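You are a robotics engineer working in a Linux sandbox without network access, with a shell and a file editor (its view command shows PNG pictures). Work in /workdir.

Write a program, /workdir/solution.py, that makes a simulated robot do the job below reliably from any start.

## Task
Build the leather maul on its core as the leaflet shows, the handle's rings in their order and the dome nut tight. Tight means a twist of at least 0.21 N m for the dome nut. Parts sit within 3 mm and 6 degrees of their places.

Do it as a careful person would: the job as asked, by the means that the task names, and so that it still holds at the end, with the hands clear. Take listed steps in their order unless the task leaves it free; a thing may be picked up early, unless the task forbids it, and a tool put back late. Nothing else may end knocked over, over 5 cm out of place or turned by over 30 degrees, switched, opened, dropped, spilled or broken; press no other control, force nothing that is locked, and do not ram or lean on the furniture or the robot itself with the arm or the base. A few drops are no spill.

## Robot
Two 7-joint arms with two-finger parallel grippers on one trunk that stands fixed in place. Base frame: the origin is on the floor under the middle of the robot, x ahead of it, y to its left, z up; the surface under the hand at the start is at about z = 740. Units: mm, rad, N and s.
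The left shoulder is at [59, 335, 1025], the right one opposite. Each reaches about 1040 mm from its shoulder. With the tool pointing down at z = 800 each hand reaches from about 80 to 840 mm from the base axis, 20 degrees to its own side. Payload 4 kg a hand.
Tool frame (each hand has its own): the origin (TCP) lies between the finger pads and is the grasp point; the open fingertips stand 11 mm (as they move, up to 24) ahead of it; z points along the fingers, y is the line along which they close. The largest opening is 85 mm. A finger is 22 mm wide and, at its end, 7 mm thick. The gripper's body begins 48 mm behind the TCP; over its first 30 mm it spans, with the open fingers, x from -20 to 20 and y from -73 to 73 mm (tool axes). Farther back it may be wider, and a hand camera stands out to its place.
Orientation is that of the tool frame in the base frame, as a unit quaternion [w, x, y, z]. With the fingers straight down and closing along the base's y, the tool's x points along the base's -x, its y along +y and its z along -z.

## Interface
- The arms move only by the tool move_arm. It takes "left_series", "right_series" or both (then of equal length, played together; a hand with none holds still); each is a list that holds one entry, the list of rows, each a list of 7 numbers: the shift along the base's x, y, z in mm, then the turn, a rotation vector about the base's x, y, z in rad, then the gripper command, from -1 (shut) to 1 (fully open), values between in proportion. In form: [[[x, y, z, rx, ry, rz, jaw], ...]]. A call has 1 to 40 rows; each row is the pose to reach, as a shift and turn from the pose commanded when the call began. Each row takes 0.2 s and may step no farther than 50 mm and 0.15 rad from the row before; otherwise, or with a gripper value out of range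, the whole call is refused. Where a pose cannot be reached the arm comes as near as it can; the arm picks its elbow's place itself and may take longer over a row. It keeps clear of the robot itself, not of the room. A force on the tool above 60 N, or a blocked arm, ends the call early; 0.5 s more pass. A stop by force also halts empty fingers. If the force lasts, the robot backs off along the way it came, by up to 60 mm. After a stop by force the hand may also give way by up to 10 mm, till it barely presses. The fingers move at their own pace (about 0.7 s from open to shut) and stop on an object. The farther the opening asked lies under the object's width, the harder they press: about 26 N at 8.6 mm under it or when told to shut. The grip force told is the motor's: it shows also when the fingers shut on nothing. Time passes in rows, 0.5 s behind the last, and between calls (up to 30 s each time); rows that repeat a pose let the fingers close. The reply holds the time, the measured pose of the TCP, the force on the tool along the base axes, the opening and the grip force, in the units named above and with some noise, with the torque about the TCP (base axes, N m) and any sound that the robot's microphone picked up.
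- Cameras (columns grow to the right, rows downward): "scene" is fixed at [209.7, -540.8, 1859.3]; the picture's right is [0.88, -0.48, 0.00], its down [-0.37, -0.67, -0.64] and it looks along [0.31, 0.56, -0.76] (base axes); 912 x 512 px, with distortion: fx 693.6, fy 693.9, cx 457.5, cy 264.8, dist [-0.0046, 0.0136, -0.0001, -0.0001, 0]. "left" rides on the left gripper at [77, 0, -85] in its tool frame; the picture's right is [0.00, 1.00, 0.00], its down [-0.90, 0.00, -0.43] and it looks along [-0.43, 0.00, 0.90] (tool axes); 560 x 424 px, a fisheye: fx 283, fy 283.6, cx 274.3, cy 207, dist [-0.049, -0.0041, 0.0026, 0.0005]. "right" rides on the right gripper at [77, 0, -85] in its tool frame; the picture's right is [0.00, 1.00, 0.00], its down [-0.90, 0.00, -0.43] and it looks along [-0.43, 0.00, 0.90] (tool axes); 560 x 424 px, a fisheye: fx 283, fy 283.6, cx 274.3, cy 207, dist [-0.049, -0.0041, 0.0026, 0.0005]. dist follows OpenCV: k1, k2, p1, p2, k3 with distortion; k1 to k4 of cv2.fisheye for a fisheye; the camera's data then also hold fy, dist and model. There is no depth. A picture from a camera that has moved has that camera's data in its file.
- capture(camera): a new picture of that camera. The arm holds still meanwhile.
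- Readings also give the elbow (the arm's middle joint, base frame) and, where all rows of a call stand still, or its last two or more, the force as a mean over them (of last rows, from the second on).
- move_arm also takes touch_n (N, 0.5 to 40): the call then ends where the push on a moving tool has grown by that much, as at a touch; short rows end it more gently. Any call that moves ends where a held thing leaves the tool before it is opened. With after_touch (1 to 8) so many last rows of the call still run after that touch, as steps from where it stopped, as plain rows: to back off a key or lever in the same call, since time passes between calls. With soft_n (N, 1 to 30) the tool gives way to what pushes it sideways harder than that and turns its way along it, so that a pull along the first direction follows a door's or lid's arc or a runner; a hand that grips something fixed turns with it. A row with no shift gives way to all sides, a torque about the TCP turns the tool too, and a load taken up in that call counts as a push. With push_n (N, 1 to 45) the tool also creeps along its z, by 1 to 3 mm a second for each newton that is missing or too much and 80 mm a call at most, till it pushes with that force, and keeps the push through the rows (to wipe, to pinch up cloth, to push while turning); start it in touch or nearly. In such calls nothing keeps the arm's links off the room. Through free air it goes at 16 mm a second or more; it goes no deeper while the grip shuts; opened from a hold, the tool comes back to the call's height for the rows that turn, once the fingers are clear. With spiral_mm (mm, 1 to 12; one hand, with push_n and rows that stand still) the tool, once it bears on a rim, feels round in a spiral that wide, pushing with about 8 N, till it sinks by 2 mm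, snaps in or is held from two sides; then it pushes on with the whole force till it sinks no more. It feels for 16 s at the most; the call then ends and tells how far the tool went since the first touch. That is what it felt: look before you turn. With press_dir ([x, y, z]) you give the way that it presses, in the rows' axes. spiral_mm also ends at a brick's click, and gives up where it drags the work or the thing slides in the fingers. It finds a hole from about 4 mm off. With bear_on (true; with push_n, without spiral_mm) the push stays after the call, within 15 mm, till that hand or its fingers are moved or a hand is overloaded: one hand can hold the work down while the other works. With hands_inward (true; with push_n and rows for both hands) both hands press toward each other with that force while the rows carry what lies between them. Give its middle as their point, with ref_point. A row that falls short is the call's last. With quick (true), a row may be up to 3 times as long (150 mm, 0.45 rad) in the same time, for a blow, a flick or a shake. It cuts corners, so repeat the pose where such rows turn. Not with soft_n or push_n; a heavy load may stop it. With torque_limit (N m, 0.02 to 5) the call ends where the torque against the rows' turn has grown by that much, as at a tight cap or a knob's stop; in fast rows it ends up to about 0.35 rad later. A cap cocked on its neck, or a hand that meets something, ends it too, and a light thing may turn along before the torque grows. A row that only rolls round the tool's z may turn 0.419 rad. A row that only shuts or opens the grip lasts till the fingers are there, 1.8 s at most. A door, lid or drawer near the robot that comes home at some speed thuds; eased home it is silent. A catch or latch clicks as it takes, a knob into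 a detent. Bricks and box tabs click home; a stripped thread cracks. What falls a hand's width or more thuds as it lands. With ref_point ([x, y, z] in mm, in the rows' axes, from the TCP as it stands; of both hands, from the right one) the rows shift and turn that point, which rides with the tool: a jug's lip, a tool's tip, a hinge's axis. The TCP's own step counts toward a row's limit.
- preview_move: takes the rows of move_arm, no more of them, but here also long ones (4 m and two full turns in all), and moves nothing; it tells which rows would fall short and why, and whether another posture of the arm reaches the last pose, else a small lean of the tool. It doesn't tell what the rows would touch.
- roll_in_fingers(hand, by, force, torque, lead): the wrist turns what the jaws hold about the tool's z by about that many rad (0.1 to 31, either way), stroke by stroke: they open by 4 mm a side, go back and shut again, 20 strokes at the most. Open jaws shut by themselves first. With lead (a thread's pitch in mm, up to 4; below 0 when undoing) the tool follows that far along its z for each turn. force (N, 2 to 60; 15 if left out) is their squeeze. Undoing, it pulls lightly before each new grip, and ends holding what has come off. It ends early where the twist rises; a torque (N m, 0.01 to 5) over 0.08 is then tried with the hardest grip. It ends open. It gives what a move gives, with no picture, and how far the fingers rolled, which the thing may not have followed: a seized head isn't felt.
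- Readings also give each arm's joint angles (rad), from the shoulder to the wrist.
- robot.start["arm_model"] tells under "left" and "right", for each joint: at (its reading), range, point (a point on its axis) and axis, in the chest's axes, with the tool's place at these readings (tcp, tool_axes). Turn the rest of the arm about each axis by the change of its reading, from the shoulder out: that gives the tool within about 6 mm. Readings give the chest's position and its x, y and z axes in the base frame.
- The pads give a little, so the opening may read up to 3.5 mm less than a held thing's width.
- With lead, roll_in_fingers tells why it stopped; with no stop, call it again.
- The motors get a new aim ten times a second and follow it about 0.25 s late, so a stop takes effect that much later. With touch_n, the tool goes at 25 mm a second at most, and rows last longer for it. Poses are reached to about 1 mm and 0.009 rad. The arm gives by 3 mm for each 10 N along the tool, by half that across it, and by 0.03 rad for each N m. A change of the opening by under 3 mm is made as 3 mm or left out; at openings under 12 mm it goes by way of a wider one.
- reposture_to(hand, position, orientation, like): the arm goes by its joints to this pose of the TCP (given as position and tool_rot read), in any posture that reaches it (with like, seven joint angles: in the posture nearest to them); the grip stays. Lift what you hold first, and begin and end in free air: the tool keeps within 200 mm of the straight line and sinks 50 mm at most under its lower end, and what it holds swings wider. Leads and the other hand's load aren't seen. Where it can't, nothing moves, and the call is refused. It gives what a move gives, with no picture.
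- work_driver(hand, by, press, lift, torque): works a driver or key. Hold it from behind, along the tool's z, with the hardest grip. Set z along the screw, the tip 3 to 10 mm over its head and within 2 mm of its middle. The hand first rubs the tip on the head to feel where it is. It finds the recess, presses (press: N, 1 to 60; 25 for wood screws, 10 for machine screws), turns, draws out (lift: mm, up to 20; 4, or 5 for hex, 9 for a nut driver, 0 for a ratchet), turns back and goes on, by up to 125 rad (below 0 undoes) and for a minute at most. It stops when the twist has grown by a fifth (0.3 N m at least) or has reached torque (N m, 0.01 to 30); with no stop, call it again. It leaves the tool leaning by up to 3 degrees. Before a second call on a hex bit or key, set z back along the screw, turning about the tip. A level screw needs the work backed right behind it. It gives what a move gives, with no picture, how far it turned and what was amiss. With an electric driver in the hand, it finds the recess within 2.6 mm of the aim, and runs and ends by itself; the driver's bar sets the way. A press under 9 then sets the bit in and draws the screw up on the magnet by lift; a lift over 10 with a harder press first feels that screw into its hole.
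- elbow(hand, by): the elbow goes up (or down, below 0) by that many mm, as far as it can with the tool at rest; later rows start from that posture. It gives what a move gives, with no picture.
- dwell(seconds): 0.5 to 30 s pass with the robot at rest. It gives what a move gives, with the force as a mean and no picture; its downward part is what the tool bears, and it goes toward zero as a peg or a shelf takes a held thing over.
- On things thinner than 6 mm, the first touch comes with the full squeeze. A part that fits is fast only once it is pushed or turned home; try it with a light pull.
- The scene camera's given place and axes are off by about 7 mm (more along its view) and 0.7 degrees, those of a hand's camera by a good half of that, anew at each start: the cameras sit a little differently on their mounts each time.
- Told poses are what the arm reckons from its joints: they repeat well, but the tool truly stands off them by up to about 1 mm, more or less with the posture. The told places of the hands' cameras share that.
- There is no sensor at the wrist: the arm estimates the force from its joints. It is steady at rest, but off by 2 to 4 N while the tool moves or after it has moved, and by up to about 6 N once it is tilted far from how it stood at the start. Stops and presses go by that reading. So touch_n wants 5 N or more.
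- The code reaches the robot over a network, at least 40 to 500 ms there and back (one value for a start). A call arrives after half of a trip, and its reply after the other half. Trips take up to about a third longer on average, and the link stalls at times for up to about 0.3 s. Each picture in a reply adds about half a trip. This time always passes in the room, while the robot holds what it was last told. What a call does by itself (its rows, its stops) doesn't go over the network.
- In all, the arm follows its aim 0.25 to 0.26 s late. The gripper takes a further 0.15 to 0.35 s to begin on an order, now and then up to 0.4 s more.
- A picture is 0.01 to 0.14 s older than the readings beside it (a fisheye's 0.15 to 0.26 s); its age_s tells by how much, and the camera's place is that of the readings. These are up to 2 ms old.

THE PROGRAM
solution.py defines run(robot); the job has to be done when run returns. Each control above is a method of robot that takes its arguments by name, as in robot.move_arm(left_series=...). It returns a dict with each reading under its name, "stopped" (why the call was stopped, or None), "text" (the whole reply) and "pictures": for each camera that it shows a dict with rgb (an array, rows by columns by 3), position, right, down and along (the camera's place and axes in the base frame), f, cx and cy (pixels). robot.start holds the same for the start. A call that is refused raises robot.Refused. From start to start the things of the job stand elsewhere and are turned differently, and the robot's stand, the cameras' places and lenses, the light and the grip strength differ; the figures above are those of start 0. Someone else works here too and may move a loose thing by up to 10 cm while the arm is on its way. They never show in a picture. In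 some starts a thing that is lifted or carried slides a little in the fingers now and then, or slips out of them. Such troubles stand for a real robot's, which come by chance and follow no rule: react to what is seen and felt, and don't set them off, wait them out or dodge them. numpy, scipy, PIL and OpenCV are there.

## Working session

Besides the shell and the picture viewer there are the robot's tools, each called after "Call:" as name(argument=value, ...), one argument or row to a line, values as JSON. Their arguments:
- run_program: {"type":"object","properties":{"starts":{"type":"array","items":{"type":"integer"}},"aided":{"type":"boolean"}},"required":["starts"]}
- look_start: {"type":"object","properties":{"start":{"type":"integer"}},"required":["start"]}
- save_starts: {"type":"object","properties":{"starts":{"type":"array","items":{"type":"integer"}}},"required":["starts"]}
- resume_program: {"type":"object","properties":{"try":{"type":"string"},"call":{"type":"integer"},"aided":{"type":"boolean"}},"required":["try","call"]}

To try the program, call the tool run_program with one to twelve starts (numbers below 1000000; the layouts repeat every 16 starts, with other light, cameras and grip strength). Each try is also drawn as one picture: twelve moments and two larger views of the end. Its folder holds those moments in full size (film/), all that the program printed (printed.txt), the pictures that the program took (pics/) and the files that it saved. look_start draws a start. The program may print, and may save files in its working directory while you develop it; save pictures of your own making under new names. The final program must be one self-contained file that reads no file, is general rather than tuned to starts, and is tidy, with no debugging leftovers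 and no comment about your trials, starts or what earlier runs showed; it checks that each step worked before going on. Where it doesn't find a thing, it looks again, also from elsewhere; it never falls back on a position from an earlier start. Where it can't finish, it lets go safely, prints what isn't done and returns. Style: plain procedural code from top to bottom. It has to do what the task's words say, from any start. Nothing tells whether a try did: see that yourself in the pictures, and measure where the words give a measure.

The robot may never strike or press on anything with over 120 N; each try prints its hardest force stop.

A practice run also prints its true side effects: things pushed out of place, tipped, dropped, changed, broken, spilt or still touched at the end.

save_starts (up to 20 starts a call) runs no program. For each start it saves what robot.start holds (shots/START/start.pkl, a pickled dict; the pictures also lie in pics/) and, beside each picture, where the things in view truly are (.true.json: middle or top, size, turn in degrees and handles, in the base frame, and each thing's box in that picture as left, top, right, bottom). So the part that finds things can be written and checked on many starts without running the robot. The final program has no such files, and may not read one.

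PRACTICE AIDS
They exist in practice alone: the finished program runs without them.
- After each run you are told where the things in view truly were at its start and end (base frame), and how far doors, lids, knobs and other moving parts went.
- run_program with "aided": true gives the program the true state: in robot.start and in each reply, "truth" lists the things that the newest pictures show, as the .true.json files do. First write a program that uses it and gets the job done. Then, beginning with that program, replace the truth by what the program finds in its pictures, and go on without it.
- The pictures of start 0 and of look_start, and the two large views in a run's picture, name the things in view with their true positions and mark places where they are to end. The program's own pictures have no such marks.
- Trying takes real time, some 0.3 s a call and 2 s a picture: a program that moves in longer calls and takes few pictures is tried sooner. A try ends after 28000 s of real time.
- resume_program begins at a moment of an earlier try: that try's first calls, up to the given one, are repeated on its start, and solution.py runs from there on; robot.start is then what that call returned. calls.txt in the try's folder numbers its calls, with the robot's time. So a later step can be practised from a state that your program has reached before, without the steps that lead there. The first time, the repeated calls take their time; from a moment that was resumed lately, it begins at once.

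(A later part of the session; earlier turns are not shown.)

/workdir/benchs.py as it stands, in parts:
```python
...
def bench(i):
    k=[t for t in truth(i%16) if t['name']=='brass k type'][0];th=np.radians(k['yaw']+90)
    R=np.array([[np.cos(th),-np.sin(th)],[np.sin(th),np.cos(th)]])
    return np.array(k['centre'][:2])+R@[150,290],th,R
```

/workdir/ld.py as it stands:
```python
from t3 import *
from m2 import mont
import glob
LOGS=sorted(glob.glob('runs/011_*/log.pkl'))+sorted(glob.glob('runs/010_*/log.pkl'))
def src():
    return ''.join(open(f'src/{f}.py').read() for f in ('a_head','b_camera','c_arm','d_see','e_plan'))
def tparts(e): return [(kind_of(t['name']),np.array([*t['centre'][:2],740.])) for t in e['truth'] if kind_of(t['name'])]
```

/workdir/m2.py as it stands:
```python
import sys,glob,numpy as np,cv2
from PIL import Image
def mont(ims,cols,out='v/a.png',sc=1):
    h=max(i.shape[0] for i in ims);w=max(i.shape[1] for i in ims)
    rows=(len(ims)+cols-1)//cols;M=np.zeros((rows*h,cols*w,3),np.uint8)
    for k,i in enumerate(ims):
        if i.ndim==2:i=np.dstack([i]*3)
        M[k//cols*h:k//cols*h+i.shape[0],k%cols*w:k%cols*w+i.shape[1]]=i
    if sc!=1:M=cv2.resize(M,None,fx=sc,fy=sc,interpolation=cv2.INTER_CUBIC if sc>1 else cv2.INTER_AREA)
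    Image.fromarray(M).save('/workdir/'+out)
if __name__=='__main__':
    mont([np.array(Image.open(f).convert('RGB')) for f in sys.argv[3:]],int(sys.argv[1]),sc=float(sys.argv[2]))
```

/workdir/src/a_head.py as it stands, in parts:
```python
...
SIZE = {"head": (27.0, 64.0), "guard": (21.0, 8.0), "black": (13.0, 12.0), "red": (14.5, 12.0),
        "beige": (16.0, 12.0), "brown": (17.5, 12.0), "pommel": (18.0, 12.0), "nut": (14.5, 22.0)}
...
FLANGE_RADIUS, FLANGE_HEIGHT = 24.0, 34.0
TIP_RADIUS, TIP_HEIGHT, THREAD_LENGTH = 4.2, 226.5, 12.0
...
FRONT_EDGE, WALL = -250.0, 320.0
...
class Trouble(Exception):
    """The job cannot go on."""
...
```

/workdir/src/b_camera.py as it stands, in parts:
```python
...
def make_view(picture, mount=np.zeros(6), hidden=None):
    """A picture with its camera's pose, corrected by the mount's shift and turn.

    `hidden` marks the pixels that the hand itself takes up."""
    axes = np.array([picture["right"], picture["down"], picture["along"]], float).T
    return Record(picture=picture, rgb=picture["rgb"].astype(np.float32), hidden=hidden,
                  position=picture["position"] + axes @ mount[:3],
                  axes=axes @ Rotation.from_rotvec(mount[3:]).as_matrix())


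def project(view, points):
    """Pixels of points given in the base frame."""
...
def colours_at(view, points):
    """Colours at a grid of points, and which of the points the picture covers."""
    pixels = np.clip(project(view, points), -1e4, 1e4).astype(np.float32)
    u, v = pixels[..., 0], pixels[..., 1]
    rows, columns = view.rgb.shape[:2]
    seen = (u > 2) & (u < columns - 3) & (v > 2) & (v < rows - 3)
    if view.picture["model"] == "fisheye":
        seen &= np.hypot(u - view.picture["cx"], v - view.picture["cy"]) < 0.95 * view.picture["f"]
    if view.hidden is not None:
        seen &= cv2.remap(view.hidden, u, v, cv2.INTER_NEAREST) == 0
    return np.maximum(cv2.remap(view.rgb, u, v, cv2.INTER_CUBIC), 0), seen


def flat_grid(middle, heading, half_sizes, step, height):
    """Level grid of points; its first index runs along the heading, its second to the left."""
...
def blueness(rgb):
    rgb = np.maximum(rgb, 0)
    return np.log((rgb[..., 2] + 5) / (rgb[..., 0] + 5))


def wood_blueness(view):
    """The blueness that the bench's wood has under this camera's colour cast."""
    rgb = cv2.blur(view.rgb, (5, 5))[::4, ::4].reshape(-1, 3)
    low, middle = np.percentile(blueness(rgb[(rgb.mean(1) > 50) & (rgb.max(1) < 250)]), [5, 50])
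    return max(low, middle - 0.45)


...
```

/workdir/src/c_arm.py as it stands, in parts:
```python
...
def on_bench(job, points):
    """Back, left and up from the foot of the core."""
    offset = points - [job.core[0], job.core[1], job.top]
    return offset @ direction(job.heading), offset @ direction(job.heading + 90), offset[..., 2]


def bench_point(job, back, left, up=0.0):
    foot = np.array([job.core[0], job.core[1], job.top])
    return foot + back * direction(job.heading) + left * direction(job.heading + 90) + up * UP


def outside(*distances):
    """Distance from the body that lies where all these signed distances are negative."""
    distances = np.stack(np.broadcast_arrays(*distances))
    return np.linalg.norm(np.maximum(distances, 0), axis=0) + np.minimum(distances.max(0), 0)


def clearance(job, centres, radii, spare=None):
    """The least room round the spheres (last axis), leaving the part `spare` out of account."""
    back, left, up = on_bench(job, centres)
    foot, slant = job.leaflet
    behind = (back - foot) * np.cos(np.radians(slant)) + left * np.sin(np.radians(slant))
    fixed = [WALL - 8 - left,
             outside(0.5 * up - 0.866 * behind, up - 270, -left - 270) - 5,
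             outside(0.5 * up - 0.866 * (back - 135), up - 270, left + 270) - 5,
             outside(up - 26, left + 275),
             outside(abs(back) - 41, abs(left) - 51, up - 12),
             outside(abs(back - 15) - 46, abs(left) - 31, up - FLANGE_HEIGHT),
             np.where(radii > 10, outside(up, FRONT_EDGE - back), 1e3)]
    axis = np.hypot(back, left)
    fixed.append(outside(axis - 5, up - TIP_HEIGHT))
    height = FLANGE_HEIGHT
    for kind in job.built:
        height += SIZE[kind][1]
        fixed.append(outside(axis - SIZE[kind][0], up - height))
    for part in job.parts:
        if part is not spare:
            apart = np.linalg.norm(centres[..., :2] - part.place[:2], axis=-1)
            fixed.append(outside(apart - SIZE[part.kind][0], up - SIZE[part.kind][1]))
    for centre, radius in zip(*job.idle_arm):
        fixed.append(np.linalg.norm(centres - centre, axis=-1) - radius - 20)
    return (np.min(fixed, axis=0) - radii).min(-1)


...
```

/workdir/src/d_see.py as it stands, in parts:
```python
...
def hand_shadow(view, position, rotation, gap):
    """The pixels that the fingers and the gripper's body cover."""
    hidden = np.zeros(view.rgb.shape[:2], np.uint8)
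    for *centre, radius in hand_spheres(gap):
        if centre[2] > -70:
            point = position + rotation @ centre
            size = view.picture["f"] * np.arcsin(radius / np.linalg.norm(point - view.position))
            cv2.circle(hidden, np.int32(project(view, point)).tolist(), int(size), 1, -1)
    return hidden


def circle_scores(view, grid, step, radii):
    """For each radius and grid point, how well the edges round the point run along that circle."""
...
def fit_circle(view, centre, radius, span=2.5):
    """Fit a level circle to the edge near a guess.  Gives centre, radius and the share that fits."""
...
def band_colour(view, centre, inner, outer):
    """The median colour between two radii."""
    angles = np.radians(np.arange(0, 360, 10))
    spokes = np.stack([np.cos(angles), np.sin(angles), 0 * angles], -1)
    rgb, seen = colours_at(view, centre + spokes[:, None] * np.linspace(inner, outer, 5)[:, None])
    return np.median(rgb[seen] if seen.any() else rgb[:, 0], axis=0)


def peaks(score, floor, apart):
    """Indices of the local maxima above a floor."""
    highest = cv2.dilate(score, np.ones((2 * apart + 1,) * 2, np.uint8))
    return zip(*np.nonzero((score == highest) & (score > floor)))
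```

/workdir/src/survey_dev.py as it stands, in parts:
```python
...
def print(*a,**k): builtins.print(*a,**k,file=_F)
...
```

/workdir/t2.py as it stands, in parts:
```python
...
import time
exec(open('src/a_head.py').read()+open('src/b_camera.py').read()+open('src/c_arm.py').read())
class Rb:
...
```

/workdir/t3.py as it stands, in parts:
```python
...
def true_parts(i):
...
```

```bash
cd /workdir && cat >> src/a_head.py <<'E'

# How the parts look beside the mat, as logarithms: green, red over green, green over blue.
TINTS = [("head", (0.8, 0.15, 0.18)), ("guard", (0.45, 0.35, 0.95)), ("guard", (1.0, 0.1, 0.5)),
         ("black", (-0.7, 0.17, 0.13)), ("red", (-0.5, 1.0, 0.16)), ("beige", (0.45, 0.32, 0.49)),
         ("brown", (-0.3, 0.55, 0.46)), ("pommel", (0.65, 0.13, 0.1)), ("nut", (0.15, 0.41, 1.04))]
RIM_HEIGHT = {kind: height for kind, (_, height) in SIZE.items()} | {"nut": 11.0}
E
cat >> src/d_see.py <<'E'


def mismatch(job, view, centre, radius):
    """For each kind of part, how badly a circle's size and colour agree with it."""
    logs = np.log((band_colour(view, centre, 7, radius - 2) + 3) / (job.mat_colour + 3))
    tint = np.array([logs[1], logs[0] - logs[1], logs[1] - logs[2]])
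    costs = {}
    for kind, typical in TINTS:
        errors = np.r_[(tint - typical) / [0.3, 0.09, 0.11], (radius - 0.3 - SIZE[kind][0]) / 0.9]
        costs[kind] = min(errors @ errors, costs.get(kind, np.inf))
    return costs


def in_plain_sight(job, view, point):
    """Whether a point over the bench is hidden by neither the hand, the core nor a leaflet."""
    back, left, _ = on_bench(job, point)
    if not (FRONT_EDGE < back and -300 < left < WALL and behind_leaflet(job, back, left) < 0):
        return False
    back, left, up = on_bench(job, np.linspace(point, view.position, 120))
    beside = np.hypot(back, left)
    return (beside[0] > 42 and not ((beside < 12) & (up < TIP_HEIGHT + 5)).any()
            and colours_at(view, point[None, None])[1].all())


def spot_parts(job, view, middle, reach):
    """The parts that one picture shows standing on the bench within reach of a point."""
    step = (view.position[2] - job.top) / 320
    spots = []
    for height, radii in ((11.0, (13, 14.5, 16, 17.75, 21)), (64.0, (27,))):
        grid = flat_grid(middle, job.heading, (reach + 30, reach + 30), step, job.top + height)
        scores = circle_scores(view, grid, step, radii)
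        for at in peaks(scores.max(0), 0.55, int(12 / step)):
            down = view.position - grid[at]
            if np.hypot(*down[:2]) > down[2] or not in_plain_sight(job, view, grid[at]):
                continue
            centre, radius, fit = fit_circle(view, grid[at], radii[scores[:, at[0], at[1]].argmax()])
            kind, cost = min(mismatch(job, view, centre, radius).items(), key=lambda item: item[1])
            if cost < 16 and fit > 0.3 and (kind == "head") == (height > 30):
                centre = view.position + (centre - view.position) * (
                    (job.top + RIM_HEIGHT[kind] - view.position[2]) / (centre[2] - view.position[2]))
                weight = fit * (down[2] / (down @ down) * 400) ** 2
                spots.append(Record(kind=kind, place=centre, fit=fit, weight=weight, view=view))
    return spots


def gather(spots):
    """Join the sightings of several pictures into parts, the best seen first."""
    groups = []
    for spot in sorted(spots, key=lambda spot: -spot.weight):
        near = [group for group in groups if np.linalg.norm((group[0].place - spot.place)[:2]) < 20]
        if near:
            near[0].append(spot)
        else:
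            groups.append([spot])
    parts = []
    for group in groups:
        kind = max(SIZE, key=lambda kind: sum(spot.weight for spot in group if spot.kind == kind))
        group = [spot for spot in group if spot.kind == kind]
        weights = [spot.weight for spot in group]
        place = np.average([spot.place for spot in group], axis=0, weights=weights)
        parts.append(Record(kind=kind, place=place, weight=sum(weights), spots=group))
    return sorted(parts, key=lambda part: -part.weight)


def find_leaflet(job, views):
    """Where the leaflet's foot stands behind the core, and how it is turned."""
    best = (-np.inf, 0, 0)
    for slant in np.arange(-20, 20.1, 2):
        grid = flat_grid(bench_point(job, 245, 0), job.heading + slant, (110, 120), 2, job.top)
        paper, count = 0, 0
        for view in views:
            rgb, seen = colours_at(view, grid)
            bluer = blueness(rgb) - blueness(job.mat_colour)
            paper = paper + (seen * (bluer > -0.48) * (bluer < -0.1)).sum(1)
            count = count + seen.sum(1)
        rise = np.correlate(paper / np.maximum(count, 30), [-1] * 8 + [2] * 4, "valid")
        at = rise.argmax()
        best = max(best, (rise[at], 245 + (2 * at + 15 - 110) / np.cos(np.radians(slant)), slant))
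    return best[1:] if best[0] > 3 else job.leaflet


def find_disc(view, guess, radius, reach):
    """The middle of a level disc near a guess, and the share of its edge that fits."""
    step = np.linalg.norm(guess - view.position) / view.picture["f"] * 0.8
    margin = int(radius / step) + 4
    grid = flat_grid(guess, 0, (reach + margin * step,) * 2, step, guess[2])
    inside = np.s_[margin:-margin, margin:-margin]
    score = circle_scores(view, grid, step, [radius])[0][inside]
    at = np.unravel_index(score.argmax(), score.shape)
    centre, found, fit = fit_circle(view, grid[inside][at], radius, span=2 * step)
    return centre, fit * (abs(found - radius) < 2 * step)


def fit_mount(job, views):
    """Find the hand camera's true seat, the bench's height and the core from the first survey."""
    marks = [part.spots for part in gather([spot for view in views for spot in
                                            spot_parts(job, view, bench_point(job, 0, 0), 290)])
             if part.kind not in ("nut", "head", "black")]
    flange = []
    for view in views:
        centre, fit = find_disc(view, bench_point(job, 0, 0, FLANGE_HEIGHT), FLANGE_RADIUS, 25)
        flange.append(Record(place=centre, fit=fit, view=view))
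    marks = [[spot for spot in spots if spot.fit > 0.6] for spots in [flange] + marks]
    if len(marks[0]) < 2:
        raise Trouble("the core is not to be seen")
    marks = [spots for spots in marks if len(spots) > 1]
    first = np.array([spots[0].place for spots in marks])
    sightings = []
    for view in views:
        seen = [(n, project(view, spot.place)) for n, spots in enumerate(marks) for spot in spots
                if spot.view is view]
        if seen:
            sightings.append((view.picture, [n for n, _ in seen], np.array([at for _, at in seen])))

    def misses(unknowns):
        mount, rise = unknowns[:6], unknowns[6]
        points = first + np.c_[unknowns[7:].reshape(-1, 2), np.full(len(first), rise)]
        pixels = [(project(make_view(picture, mount), points[which]) - at).ravel() / 0.3
                  for picture, which, at in sightings]
        return np.concatenate(pixels + [mount[:3] / 5, mount[3:] / 0.008, [rise / 0.3]])

    found = least_squares(misses, np.zeros(7 + 2 * len(first)), loss="cauchy", f_scale=2,
                          x_scale="jac").x
    job.mount, job.top, job.core = found[:6], job.top + found[6], first[0, :2] + found[7:9]
E
python - <<'E'
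s=open('src/c_arm.py').read()
s=s.replace('''    foot, slant = job.leaflet
    behind = (back - foot) * np.cos(np.radians(slant)) + left * np.sin(np.radians(slant))
''','''    behind = behind_leaflet(job, back, left)
''').replace('''def outside(''','''def behind_leaflet(job, back, left):
    foot, slant = job.leaflet
    return (back - foot) * np.cos(np.radians(slant)) + left * np.sin(np.radians(slant))


def outside(''')
open('src/c_arm.py','w').write(s)
s=open('src/b_camera.py').read()
s=s.replace('rgb=picture["rgb"].astype(np.float32), hidden=hidden,','hidden=hidden,').replace('cv2.remap(view.rgb, u, v, cv2.INTER_CUBIC), 0), seen','cv2.remap(np.float32(image), u, v, cv2.INTER_CUBIC), 0), seen').replace('    rows, columns = view.rgb.shape[:2]\n','    image = view.picture["rgb"]\n    rows, columns = image.shape[:2]\n').replace("cv2.blur(view.rgb, (5, 5))","cv2.blur(np.float32(view.picture[\"rgb\"]), (5, 5))")
open('src/b_camera.py','w').write(s)
s=open('src/d_see.py').read()
s=s.replace("np.zeros(view.rgb.shape[:2], np.uint8)",'np.zeros(view.picture["rgb"].shape[:2], np.uint8)')
open('src/d_see.py','w').write(s)
E
cat > p4.py <<'E'
from ld import *
exec(src())
from multiprocessing import Pool
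def mk(e,m=np.zeros(6)):
    v=make_view(e['picture'],m);v.hidden=hand_shadow(v,e['position'],e['rotation'],e['gap']);return v
def calib(f):
    D=pickle.load(open(f,'rb'));L=D['log']
    job=Record(core=D['core'],heading=D['heading'],top=740.,leaflet=(170,0))
    vs=[mk(e) for e in L[:10]]
    g=flat_grid(bench_point(job,-40,0),job.heading,(150,190),4,740)
    job.mat_colour=np.median(np.vstack([rgb[seen] for rgb,seen in (colours_at(v,g) for v in vs)]),axis=0)
    job.leaflet=find_leaflet(job,vs);fit_mount(job,vs)
    return job,L
def work(f):
    i=int(f.split('start')[1].split('/')[0]);t=time.time()
    job,L=calib(f);o=[]
    vs=[mk(e,job.mount) for e in L[:10]];job.leaflet=find_leaflet(job,vs)
    parts=gather([s for v in vs for s in spot_parts(job,v,bench_point(job,0,0),290)])
    T=true_parts(i);E=[]
    for p in parts:
        q=min(T,key=lambda q:np.linalg.norm((q.place-p.place)[:2]));e=(p.place-q.place)[:2];E.append(e)
        if q.kind!=p.kind or np.linalg.norm(e)>2 or len(p.spots)<3: o.append(f'{p.kind}/{q.kind} {e.round(1)} n{len(p.spots)} w{p.weight:.1f}')
    lf=[t_ for e in L for t_ in e['truth'] if t_['name']=='maul leaflet']
    tl=''
    if lf:
        sl=lf[0]['yaw']+90-np.degrees(bench(i)[1]);b,l,_=on_bench(job,np.array(lf[0]['centre']));tl=f"{b+l*np.tan(np.radians(sl))-83/np.cos(np.radians(sl)):.0f} {sl:.0f}"
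    H=[]
    for e in L[10:]:
        v=mk(e,job.mount);k=e['tag'].split()[1];q=min([p for p in tparts(e) if p[0]==k],key=lambda p:np.linalg.norm(p[1][:2]-e['position'][:2]))
        S=[s for s in spot_parts(job,v,e['position'],40) if s.kind==k]
        H.append(np.linalg.norm((S[0].place-q[1])[:2]) if S else np.nan)
    return f"{i} n{len(parts)} mount {job.mount[:3].round(1)} {np.degrees(job.mount[3:]).round(2)} top {job.top:.1f} core {(job.core-bench(i)[0]).round(1)} mean {np.mean(E,0).round(1)} sd {np.std(E,0).round(1)} leaf {np.round(job.leaflet)} true {tl} t{time.time()-t:.0f}\n    {o} hover {np.round(H,1)}",job
if __name__=='__main__':
    with Pool(2) as p: R=p.map(work,LOGS)
    for r in R: print(r[0])
    pickle.dump({f:r[1] for f,r in zip(LOGS,R)},open('jobs.pkl','wb'))
E
time OMP_NUM_THREADS=1 python p4.py
```

```text
1 n13 mount [ 0.1  3.1 -3.9] [-0.31 -0.21 -0.25] top 739.3 core [0.9 0.5] mean [ 8.9 -5.8] sd [27.3 23.7] leaf [242.  -2.] true 251 -2 t9
    ['red/red [2.1 0.3] n9 w6.8', 'brown/brown [1.7 1.2] n7 w6.0', 'black/black [-0.6  2.3] n9 w4.1', 'brown/brown [2.2 2.2] n4 w1.4', 'head/pommel [103.4 -87.7] n2 w0.5'] hover [nan 1.1 1.  2.3 0.8 1.2 2.6 0.5 1.1 0.6 0.5 2.5]
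10 n12 mount [ 4.5 -1.1 -4.3] [-0.1  -0.11  0.54] top 739.3 core [ 0.9 -1.9] mean [ 1.2 -1.8] sd [1.1 0.3] leaf [224.  -8.] true 231 -8 t9
    ['beige/beige [ 1.4 -2.1] n10 w8.8', 'pommel/pommel [ 1.3 -1.6] n10 w8.4', 'black/black [ 1.9 -1.3] n10 w6.6', 'guard/guard [ 1.2 -2.4] n9 w5.9', 'black/black [ 3.5 -1.3] n9 w3.7', 'brown/brown [ 0.7 -2. ] n6 w2.8', 'red/red [ 2.3 -2. ] n6 w2.6', 'brown/brown [ 1.9 -2.3] n5 w1.8'] hover [3.  2.  1.9 1.3 1.5 1.8 3.3 2.1 2.8 2.5 1.5 2.4]
12 n12 mount [-1.2  3.7  0.3] [-0.25 -0.11 -0.33] top 739.5 core [ 0.8 -0. ] mean [1.  0.4] sd [0.5 0.9] leaf [216.   6.] true 226 6 t9
    ['black/black [ 2.2 -0.5] n10 w7.1', 'black/black [-0.3  2.9] n7 w2.3'] hover [1.  1.5 0.8 0.9 0.5 1.5 0.8 0.8 1.4 2.  1.1 1.3]
13 n12 mount [-1.9  0.7  1.2] [-0.59  0.09 -0.05] top 739.7 core [1.2 0.8] mean [1.4 1.3] sd [0.5 0.5] leaf [238.  14.] true 247 14 t10
    ['black/black [1.8 2.1] n9 w7.3', 'black/black [2.3 1.6] n10 w7.1', 'head/head [1.5 1.5] n7 w5.5', 'brown/brown [2.3 1.3] n5 w2.2'] hover [1.3 1.4 1.8 1.1 1.4 1.3 1.5 1.4 0.9 1.4 1.3 1.1]
14 n13 mount [-2.6 -0.3  8.3] [-0.07  0.4   0.22] top 739.8 core [ 0.9 -0.3] mean [ 3.7 -3.7] sd [10.7 12.2] leaf [228.  -4.] true 235 -6 t9
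    ['black/black [ 1.9 -0.6] n10 w7.3', 'head/black [ 40.6 -45.9] n1 w0.3'] hover [1.3 2.3 1.6 1.1 0.8 1.3 1.2 0.2 1.  0.7 0.5 3.8]
15 n13 mount [-4.2  0.2  7. ] [-0.2   0.22 -0.12] top 741.4 core [ 0.9 -0.6] mean [ 6.1 -9.5] sd [18.4 32.2] leaf [244. -14.] true 254 -14 t9
    ['head/red [  69.7 -121.2] n2 w0.6'] hover [1.7 1.4 1.5 1.1 1.  1.3 1.4 1.1 0.1 1.8 1.7 3.1]
3 n13 mount [-0.8  2.2  8.1] [-0.3   0.21 -0.43] top 739.9 core [-1.5  0.6] mean [-5.4 -7.5] sd [13.8 28.9] leaf [242.   4.] true 254 3 t9
    ['brown/brown [-2.5  0.5] n9 w5.3', 'black/black [-2.6  2. ] n8 w4.0', 'nut/nut [-2.6 -0. ] n5 w2.3', 'nut/black [ -53.  -107.6] n1 w0.3'] hover [1.  1.  1.8 1.6 1.7 0.7 1.7 0.7 1.5 1.  0.5 4.6]
4 n14 mount [ 4.2  0.9 -5.7] [-0.29 -0.15  0.39] top 739.2 core [-1.4  0.2] mean [7.1 3.2] sd [41.7 11.6] leaf [230.  12.] true 242 13 t9
    ['head/head [-2.4  0.1] n10 w10.4', 'black/black [-1.9  2.8] n9 w4.0', 'nut/nut [-3.2 -0.7] n7 w3.2', 'beige/beige [-35.5  -5. ] n1 w0.2', 'head/beige [153.9  44.7] n1 w0.2'] hover [1.5 1.2 1.7 1.  2.5 0.6 1.6 0.8 1.7 1.3 1.7 4.3]
5 n12 mount [-0.4  4.5  2.8] [ 0.27  0.06 -0.25] top 739.0 core [ 0.2 -1.4] mean [ 0.4 -1.3] sd [0.7 0.5] leaf [218.   4.] true 227 4 t9
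    ['nut/nut [ 1.9 -2.5] n10 w4.8'] hover [ 1.7  1.9  1.4  2.1  1.5  1.4  1.9  0.4 56.7  1.3  1.9  2.7]
6 n13 mount [2.2 3.1 4.6] [-0.34  0.1   0.02] top 739.6 core [-2.3 -0.7] mean [6.8 1.2] sd [30.6  5.7] leaf [248.  -6.] true 260 -7 t9
    ['beige/beige [-2.6 -0.1] n9 w8.9', 'black/black [-3.5 -0.4] n10 w8.2', 'beige/beige [-2.4 -1.1] n8 w8.0', 'brown/brown [-2.2 -0.6] n10 w7.1', 'head/head [-2.9 -0.6] n7 w6.5', 'brown/brown [-2.6 -0.4] n9 w6.2', 'guard/guard [-2.9  0.2] n9 w5.5', 'head/pommel [112.9  21. ] n1 w0.2'] hover [2.9 3.3 2.6 2.5 2.8 3.1 2.1 2.5 1.9 1.1 2.8 4.1]
8 n12 mount [-2.5 -1.4  7.5] [ 0.   -0.44 -0.09] top 739.9 core [-0.6 -1.7] mean [-0.6 -1.5] sd [0.6 0.6] leaf [176.   0.] true 188 0 t9
    ['black/black [-1.5 -1.7] n10 w8.7', 'head/head [-1. -2.] n8 w8.1', 'red/red [-0.4 -2.1] n9 w7.5', 'nut/nut [ 0.6 -2. ] n9 w4.2', 'pommel/pommel [-1.1 -1.9] n6 w3.5', 'beige/beige [-0.8 -1.9] n5 w2.7'] hover [2.2 2.4 1.6 3.2 2.2 1.8 2.3 3.1 2.6 2.5 2.4 3.6]
9 n13 mount [1.4 0.9 2.4] [-0.11  0.2  -0.11] top 738.9 core [0.8 1.6] mean [11.3  0.8] sd [36.9  2.8] leaf [254.  14.] true 262 13 t9
    ['head/head [0.8 1.8] n8 w6.1', 'nut/nut [-0.3  2.2] n9 w5.1', 'black/black [2.  0.7] n6 w3.5', 'pommel/pommel [0.6 2.2] n4 w2.6', 'head/guard [139.3  -8.8] n2 w0.4'] hover [1.1 1.7 2.7 2.2 1.1 2.1 1.8 2.6 1.8 2.2 1.8 3.6]
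11 n12 mount [ 2.2 -0.4  0.2] [-0.18 -0.27  0.71] top 738.8 core [0.8 0.4] mean [0.5 0.5] sd [0.6 0.5] leaf [269.  12.] true 278 12 t9
    [] hover [0.3 1.1 0.9 0.8 1.3 0.8 0.3 1.2 1.  0.5 1.1 3.5]
2 n13 mount [-0.9 -3.1  5.4] [ 0.06  0.14 -0.08] top 739.9 core [0.1 1.5] mean [5.7 3.1] sd [19.1  4.2] leaf [242. -12.] true 252 -13 t9
    ['nut/nut [1.  2.2] n10 w7.9', 'beige/beige [0.4 2.2] n10 w7.9', 'black/black [0.4 2.3] n8 w7.5', 'guard/guard [-0.1  2.2] n9 w6.4', 'red/red [0.8 2. ] n10 w5.5', 'black/black [-1.3  3. ] n9 w5.3', 'head/black [72.  17.6] n1 w0.3'] hover [0.8 2.2 1.7 0.6 0.8 1.5 1.6 1.2 0.1 1.  1. ]
7 n13 mount [ 0.9 -2.9  1.5] [0.42 0.02 0.42] top 739.8 core [-0.7 -1.9] mean [ 8.  -8.1] sd [28.6 22. ] leaf [252.   6.] true 263 6 t9
    ['head/head [-0.3 -2.1] n10 w10.2', 'red/red [-1.1 -2.5] n10 w9.1', 'nut/nut [-0.1 -2.1] n9 w5.4', 'brown/brown [-0.9 -1.9] n7 w4.6', 'black/black [ 1.1 -1.8] n4 w1.7', 'head/head [107.2 -84.1] n1 w0.2'] hover [ 2.6  1.8  1.7  1.5  2.3  2.   1.6 75.6  1.4  1.4  0.4  3.3]
real	1m11.792s
user	2m11.854s
sys	0m2.821s
```

```bash
cd /workdir && cat > p5.py <<'E'
from p4 import *
J=pickle.load(open('jobs.pkl','rb'));ims=[];nuts=[]
for f in LOGS[:12]:
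    job=J[f];L=pickle.load(open(f,'rb'))['log'];row=[]
    for e in L[4:10]:
        v=mk(e,job.mount);c,q=find_disc(v,bench_point(job,0,0,TIP_HEIGHT),TIP_RADIUS,3)
        c2,r2,q2=fit_circle(v,c,TIP_RADIUS,1)
        row.append(f'{(c[:2]-job.core).round(1)} r{r2:.1f} q{q:.1f}')
        if len(ims)<72 and any(e is x for x in L[7:10]):
            g=flat_grid(bench_point(job,0,0),job.heading,(11,11),0.15,job.top+TIP_HEIGHT);im=np.clip(colours_at(v,g)[0],0,255).astype(np.uint8)
            ims.append(im[::-1,::-1])
    print(f[9:17],*row)
    e=[e for e in L if e['tag']=='hover nut'][0];v=mk(e,job.mount);u=project(v,[p[1] for p in tparts(e) if p[0]=='nut'][0]+[0,0,11]).astype(int)
    nuts.append(cv2.resize(e['picture']['rgb'][u[1]-37:u[1]+37,u[0]-37:u[0]+37],(296,296),interpolation=cv2.INTER_CUBIC))
mont(ims,12,out='v/b.png');mont(nuts[:6],6,out='v/c.png')
from PIL import Image
a,b=[np.array(Image.open(f'v/{n}.png')) for n in 'bc'];w=min(a.shape[1],b.shape[1]);Image.fromarray(np.vstack([a[:,:w],b[:,:w]])).save('v/a.png')
E
python p5.py
```

```text
start1/l [-1.2 -0.1] r4.0 q0.7 [ 0.8 -0.8] r4.3 q0.9 [-0.3  0.7] r4.4 q0.6 [-0.2 -1.1] r4.4 q1.0 [-0.3 -0.1] r4.2 q1.0 [-0.8 -0.8] r4.2 q1.0
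start10/ [-1.1  0.2] r4.3 q0.6 [ 0.  -0.7] r4.3 q1.0 [-0.8  1. ] r4.6 q0.4 [-0.6 -0.9] r4.4 q1.0 [-0.8  0. ] r4.3 q0.8 [-1.2 -0.7] r4.1 q0.6
start12/ [-0.6 -0.1] r4.0 q0.7 [ 0.3 -0.9] r4.3 q1.0 [-0.   0.7] r4.4 q0.6 [-0.3 -0.2] r4.3 q1.0 [0.4 0.6] r4.1 q0.9 [-0.9 -0. ] r4.2 q1.0
start13/ [-0.3 -0.1] r4.6 q0.6 [ 0.4 -0.9] r4.3 q1.0 [-0.1  0.1] r4.5 q0.6 [-0.1 -0.9] r4.3 q0.9 [-0.3  0.3] r4.3 q0.7 [-0.5 -0.9] r4.2 q0.9
start14/ [-0.7  0.4] r4.5 q0.8 [ 0.4 -1.3] r4.3 q1.0 [0.  1.1] r4.5 q0.6 [-0.4  0. ] r4.4 q1.0 [-0.3  0.9] r4.2 q0.7 [-1.   0.2] r4.1 q0.7
start15/ [-0.6 -0.3] r4.4 q0.6 [-0.4 -1. ] r4.2 q1.0 [-0.   0.5] r4.3 q0.6 [-0.6 -0.9] r4.1 q0.9 [ 0.3 -0.2] r4.2 q0.9 [-0.4 -0.4] r4.2 q0.8
start3/l [-0.2 -0.6] r4.4 q0.6 [ 0.5 -0.9] r4.3 q1.0 [-0.1  0.4] r4.4 q0.6 [ 0.  -0.7] r4.3 q0.9 [-0.5  0.2] r4.1 q0.8 [-0.3 -0.5] r4.2 q0.9
start4/l [-0.2 -0.2] r4.4 q0.7 [ 0.9 -0.5] r4.3 q1.0 [-0.5  0.9] r4.5 q0.6 [-0.1 -1.4] r4.4 q1.0 [0.2 0.4] r4.2 q0.7 [-0.6 -0.5] r4.2 q0.7
start5/l [-0.7 -0. ] r4.0 q0.7 [ 0.9 -0.9] r4.3 q1.0 [0.1 1. ] r4.4 q0.6 [-0.  -0.8] r4.3 q0.9 [-0.6  0.1] r4.1 q0.8 [-0.4 -0.1] r4.3 q0.9
start6/l [ 0.2 -0. ] r4.4 q0.5 [ 1.  -1.5] r4.3 q1.0 [0.3 0.4] r4.5 q0.5 [ 0.2 -0.8] r4.3 q1.0 [0.2 0.1] r4.2 q0.9 [-0.4 -0.2] r4.3 q0.9
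start8/l [-0.8 -0.4] r4.6 q0.7 [ 0.2 -1.5] r4.3 q1.0 [-0.1  0.9] r4.4 q0.7 [-0.4 -1.1] r4.3 q1.0 [-0.8 -0.2] r4.3 q0.8 [-1.  -0.5] r4.1 q0.6
start9/l [-0.7 -0.5] r4.3 q0.5 [ 1.1 -1.2] r4.4 q0.9 [-0.7  0.9] r4.4 q0.6 [-0.1 -1.3] r4.5 q0.8 [-0.4  0.2] r4.2 q0.7 [-0.4 -0.2] r4.3 q0.6
```

View /workdir/v/a.png

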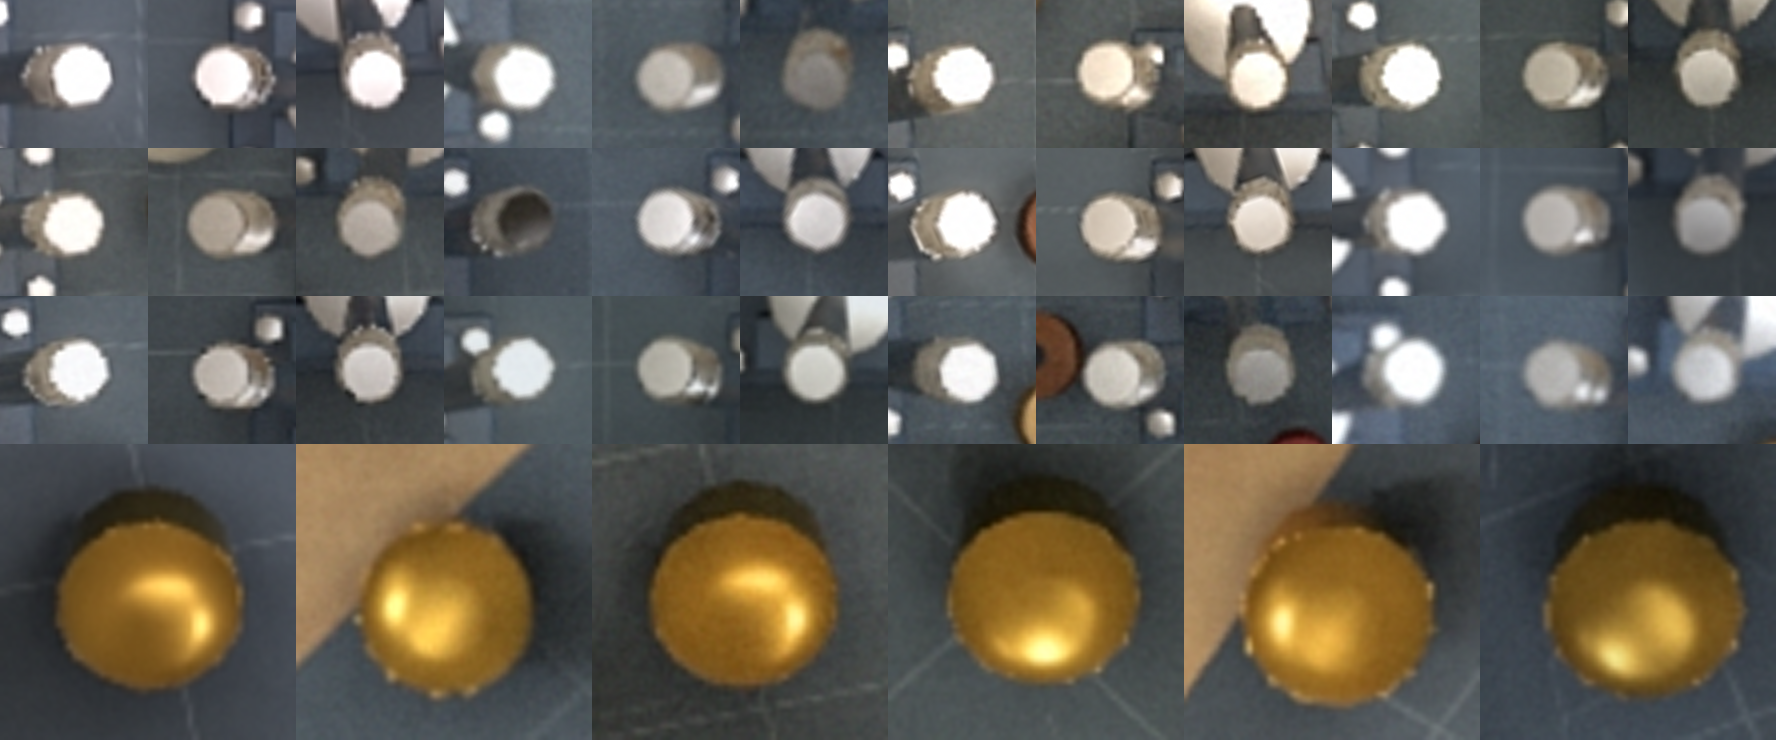

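```bash
cd /workdir && cat > p6.py <<'E'
from p4 import *
J=pickle.load(open('jobs.pkl','rb'))
def tri(vs,ps):
    A=0;b=0
    for v,p in zip(vs,ps):
        d=(p-v.position)/np.linalg.norm(p-v.position);M=np.eye(3)-np.outer(d,d);A=A+M;b=b+M@p
    return np.linalg.solve(A,b)
out={}
for f in LOGS[:12]:
    job=J[f];L=pickle.load(open(f,'rb'))['log']
    for kind,pos in tparts(L[9])+tparts(L[1]):
        vs=[];ps=[];rs=[]
        for e in L:
            v=mk(e,job.mount);g=pos+[0,0,{'nut':15}.get(kind,SIZE[kind][1])];d=v.position-g
            if np.hypot(*d[:2])>0.6*d[2] or not in_plain_sight(job,v,g): continue
            c,r,q=fit_circle(v,g,SIZE[kind][0],4)
            if q>0.6: vs.append(v);ps.append(c);rs.append(r)
        if len(vs)>5: out.setdefault(kind,[]).append((tri(vs,ps)[2]-job.top,np.mean(rs)))
for k in out: print(k,np.median(out[k],0),np.std(out[k],0))
E
python p6.py
```

```text
black [ 9.9  13.45] [1.05 0.19]
red [12.29 14.36] [0.75 0.14]
beige [12.49 16.06] [0.49 0.16]
brown [12.37 17.25] [0.82 0.12]
pommel [12.56 18.29] [0.36 0.16]
nut [15.53 14.14] [0.64 0.18]
head [64.82 27.37] [0.44 0.08]
guard [ 8.56 21.28] [0.39 0.15]
```

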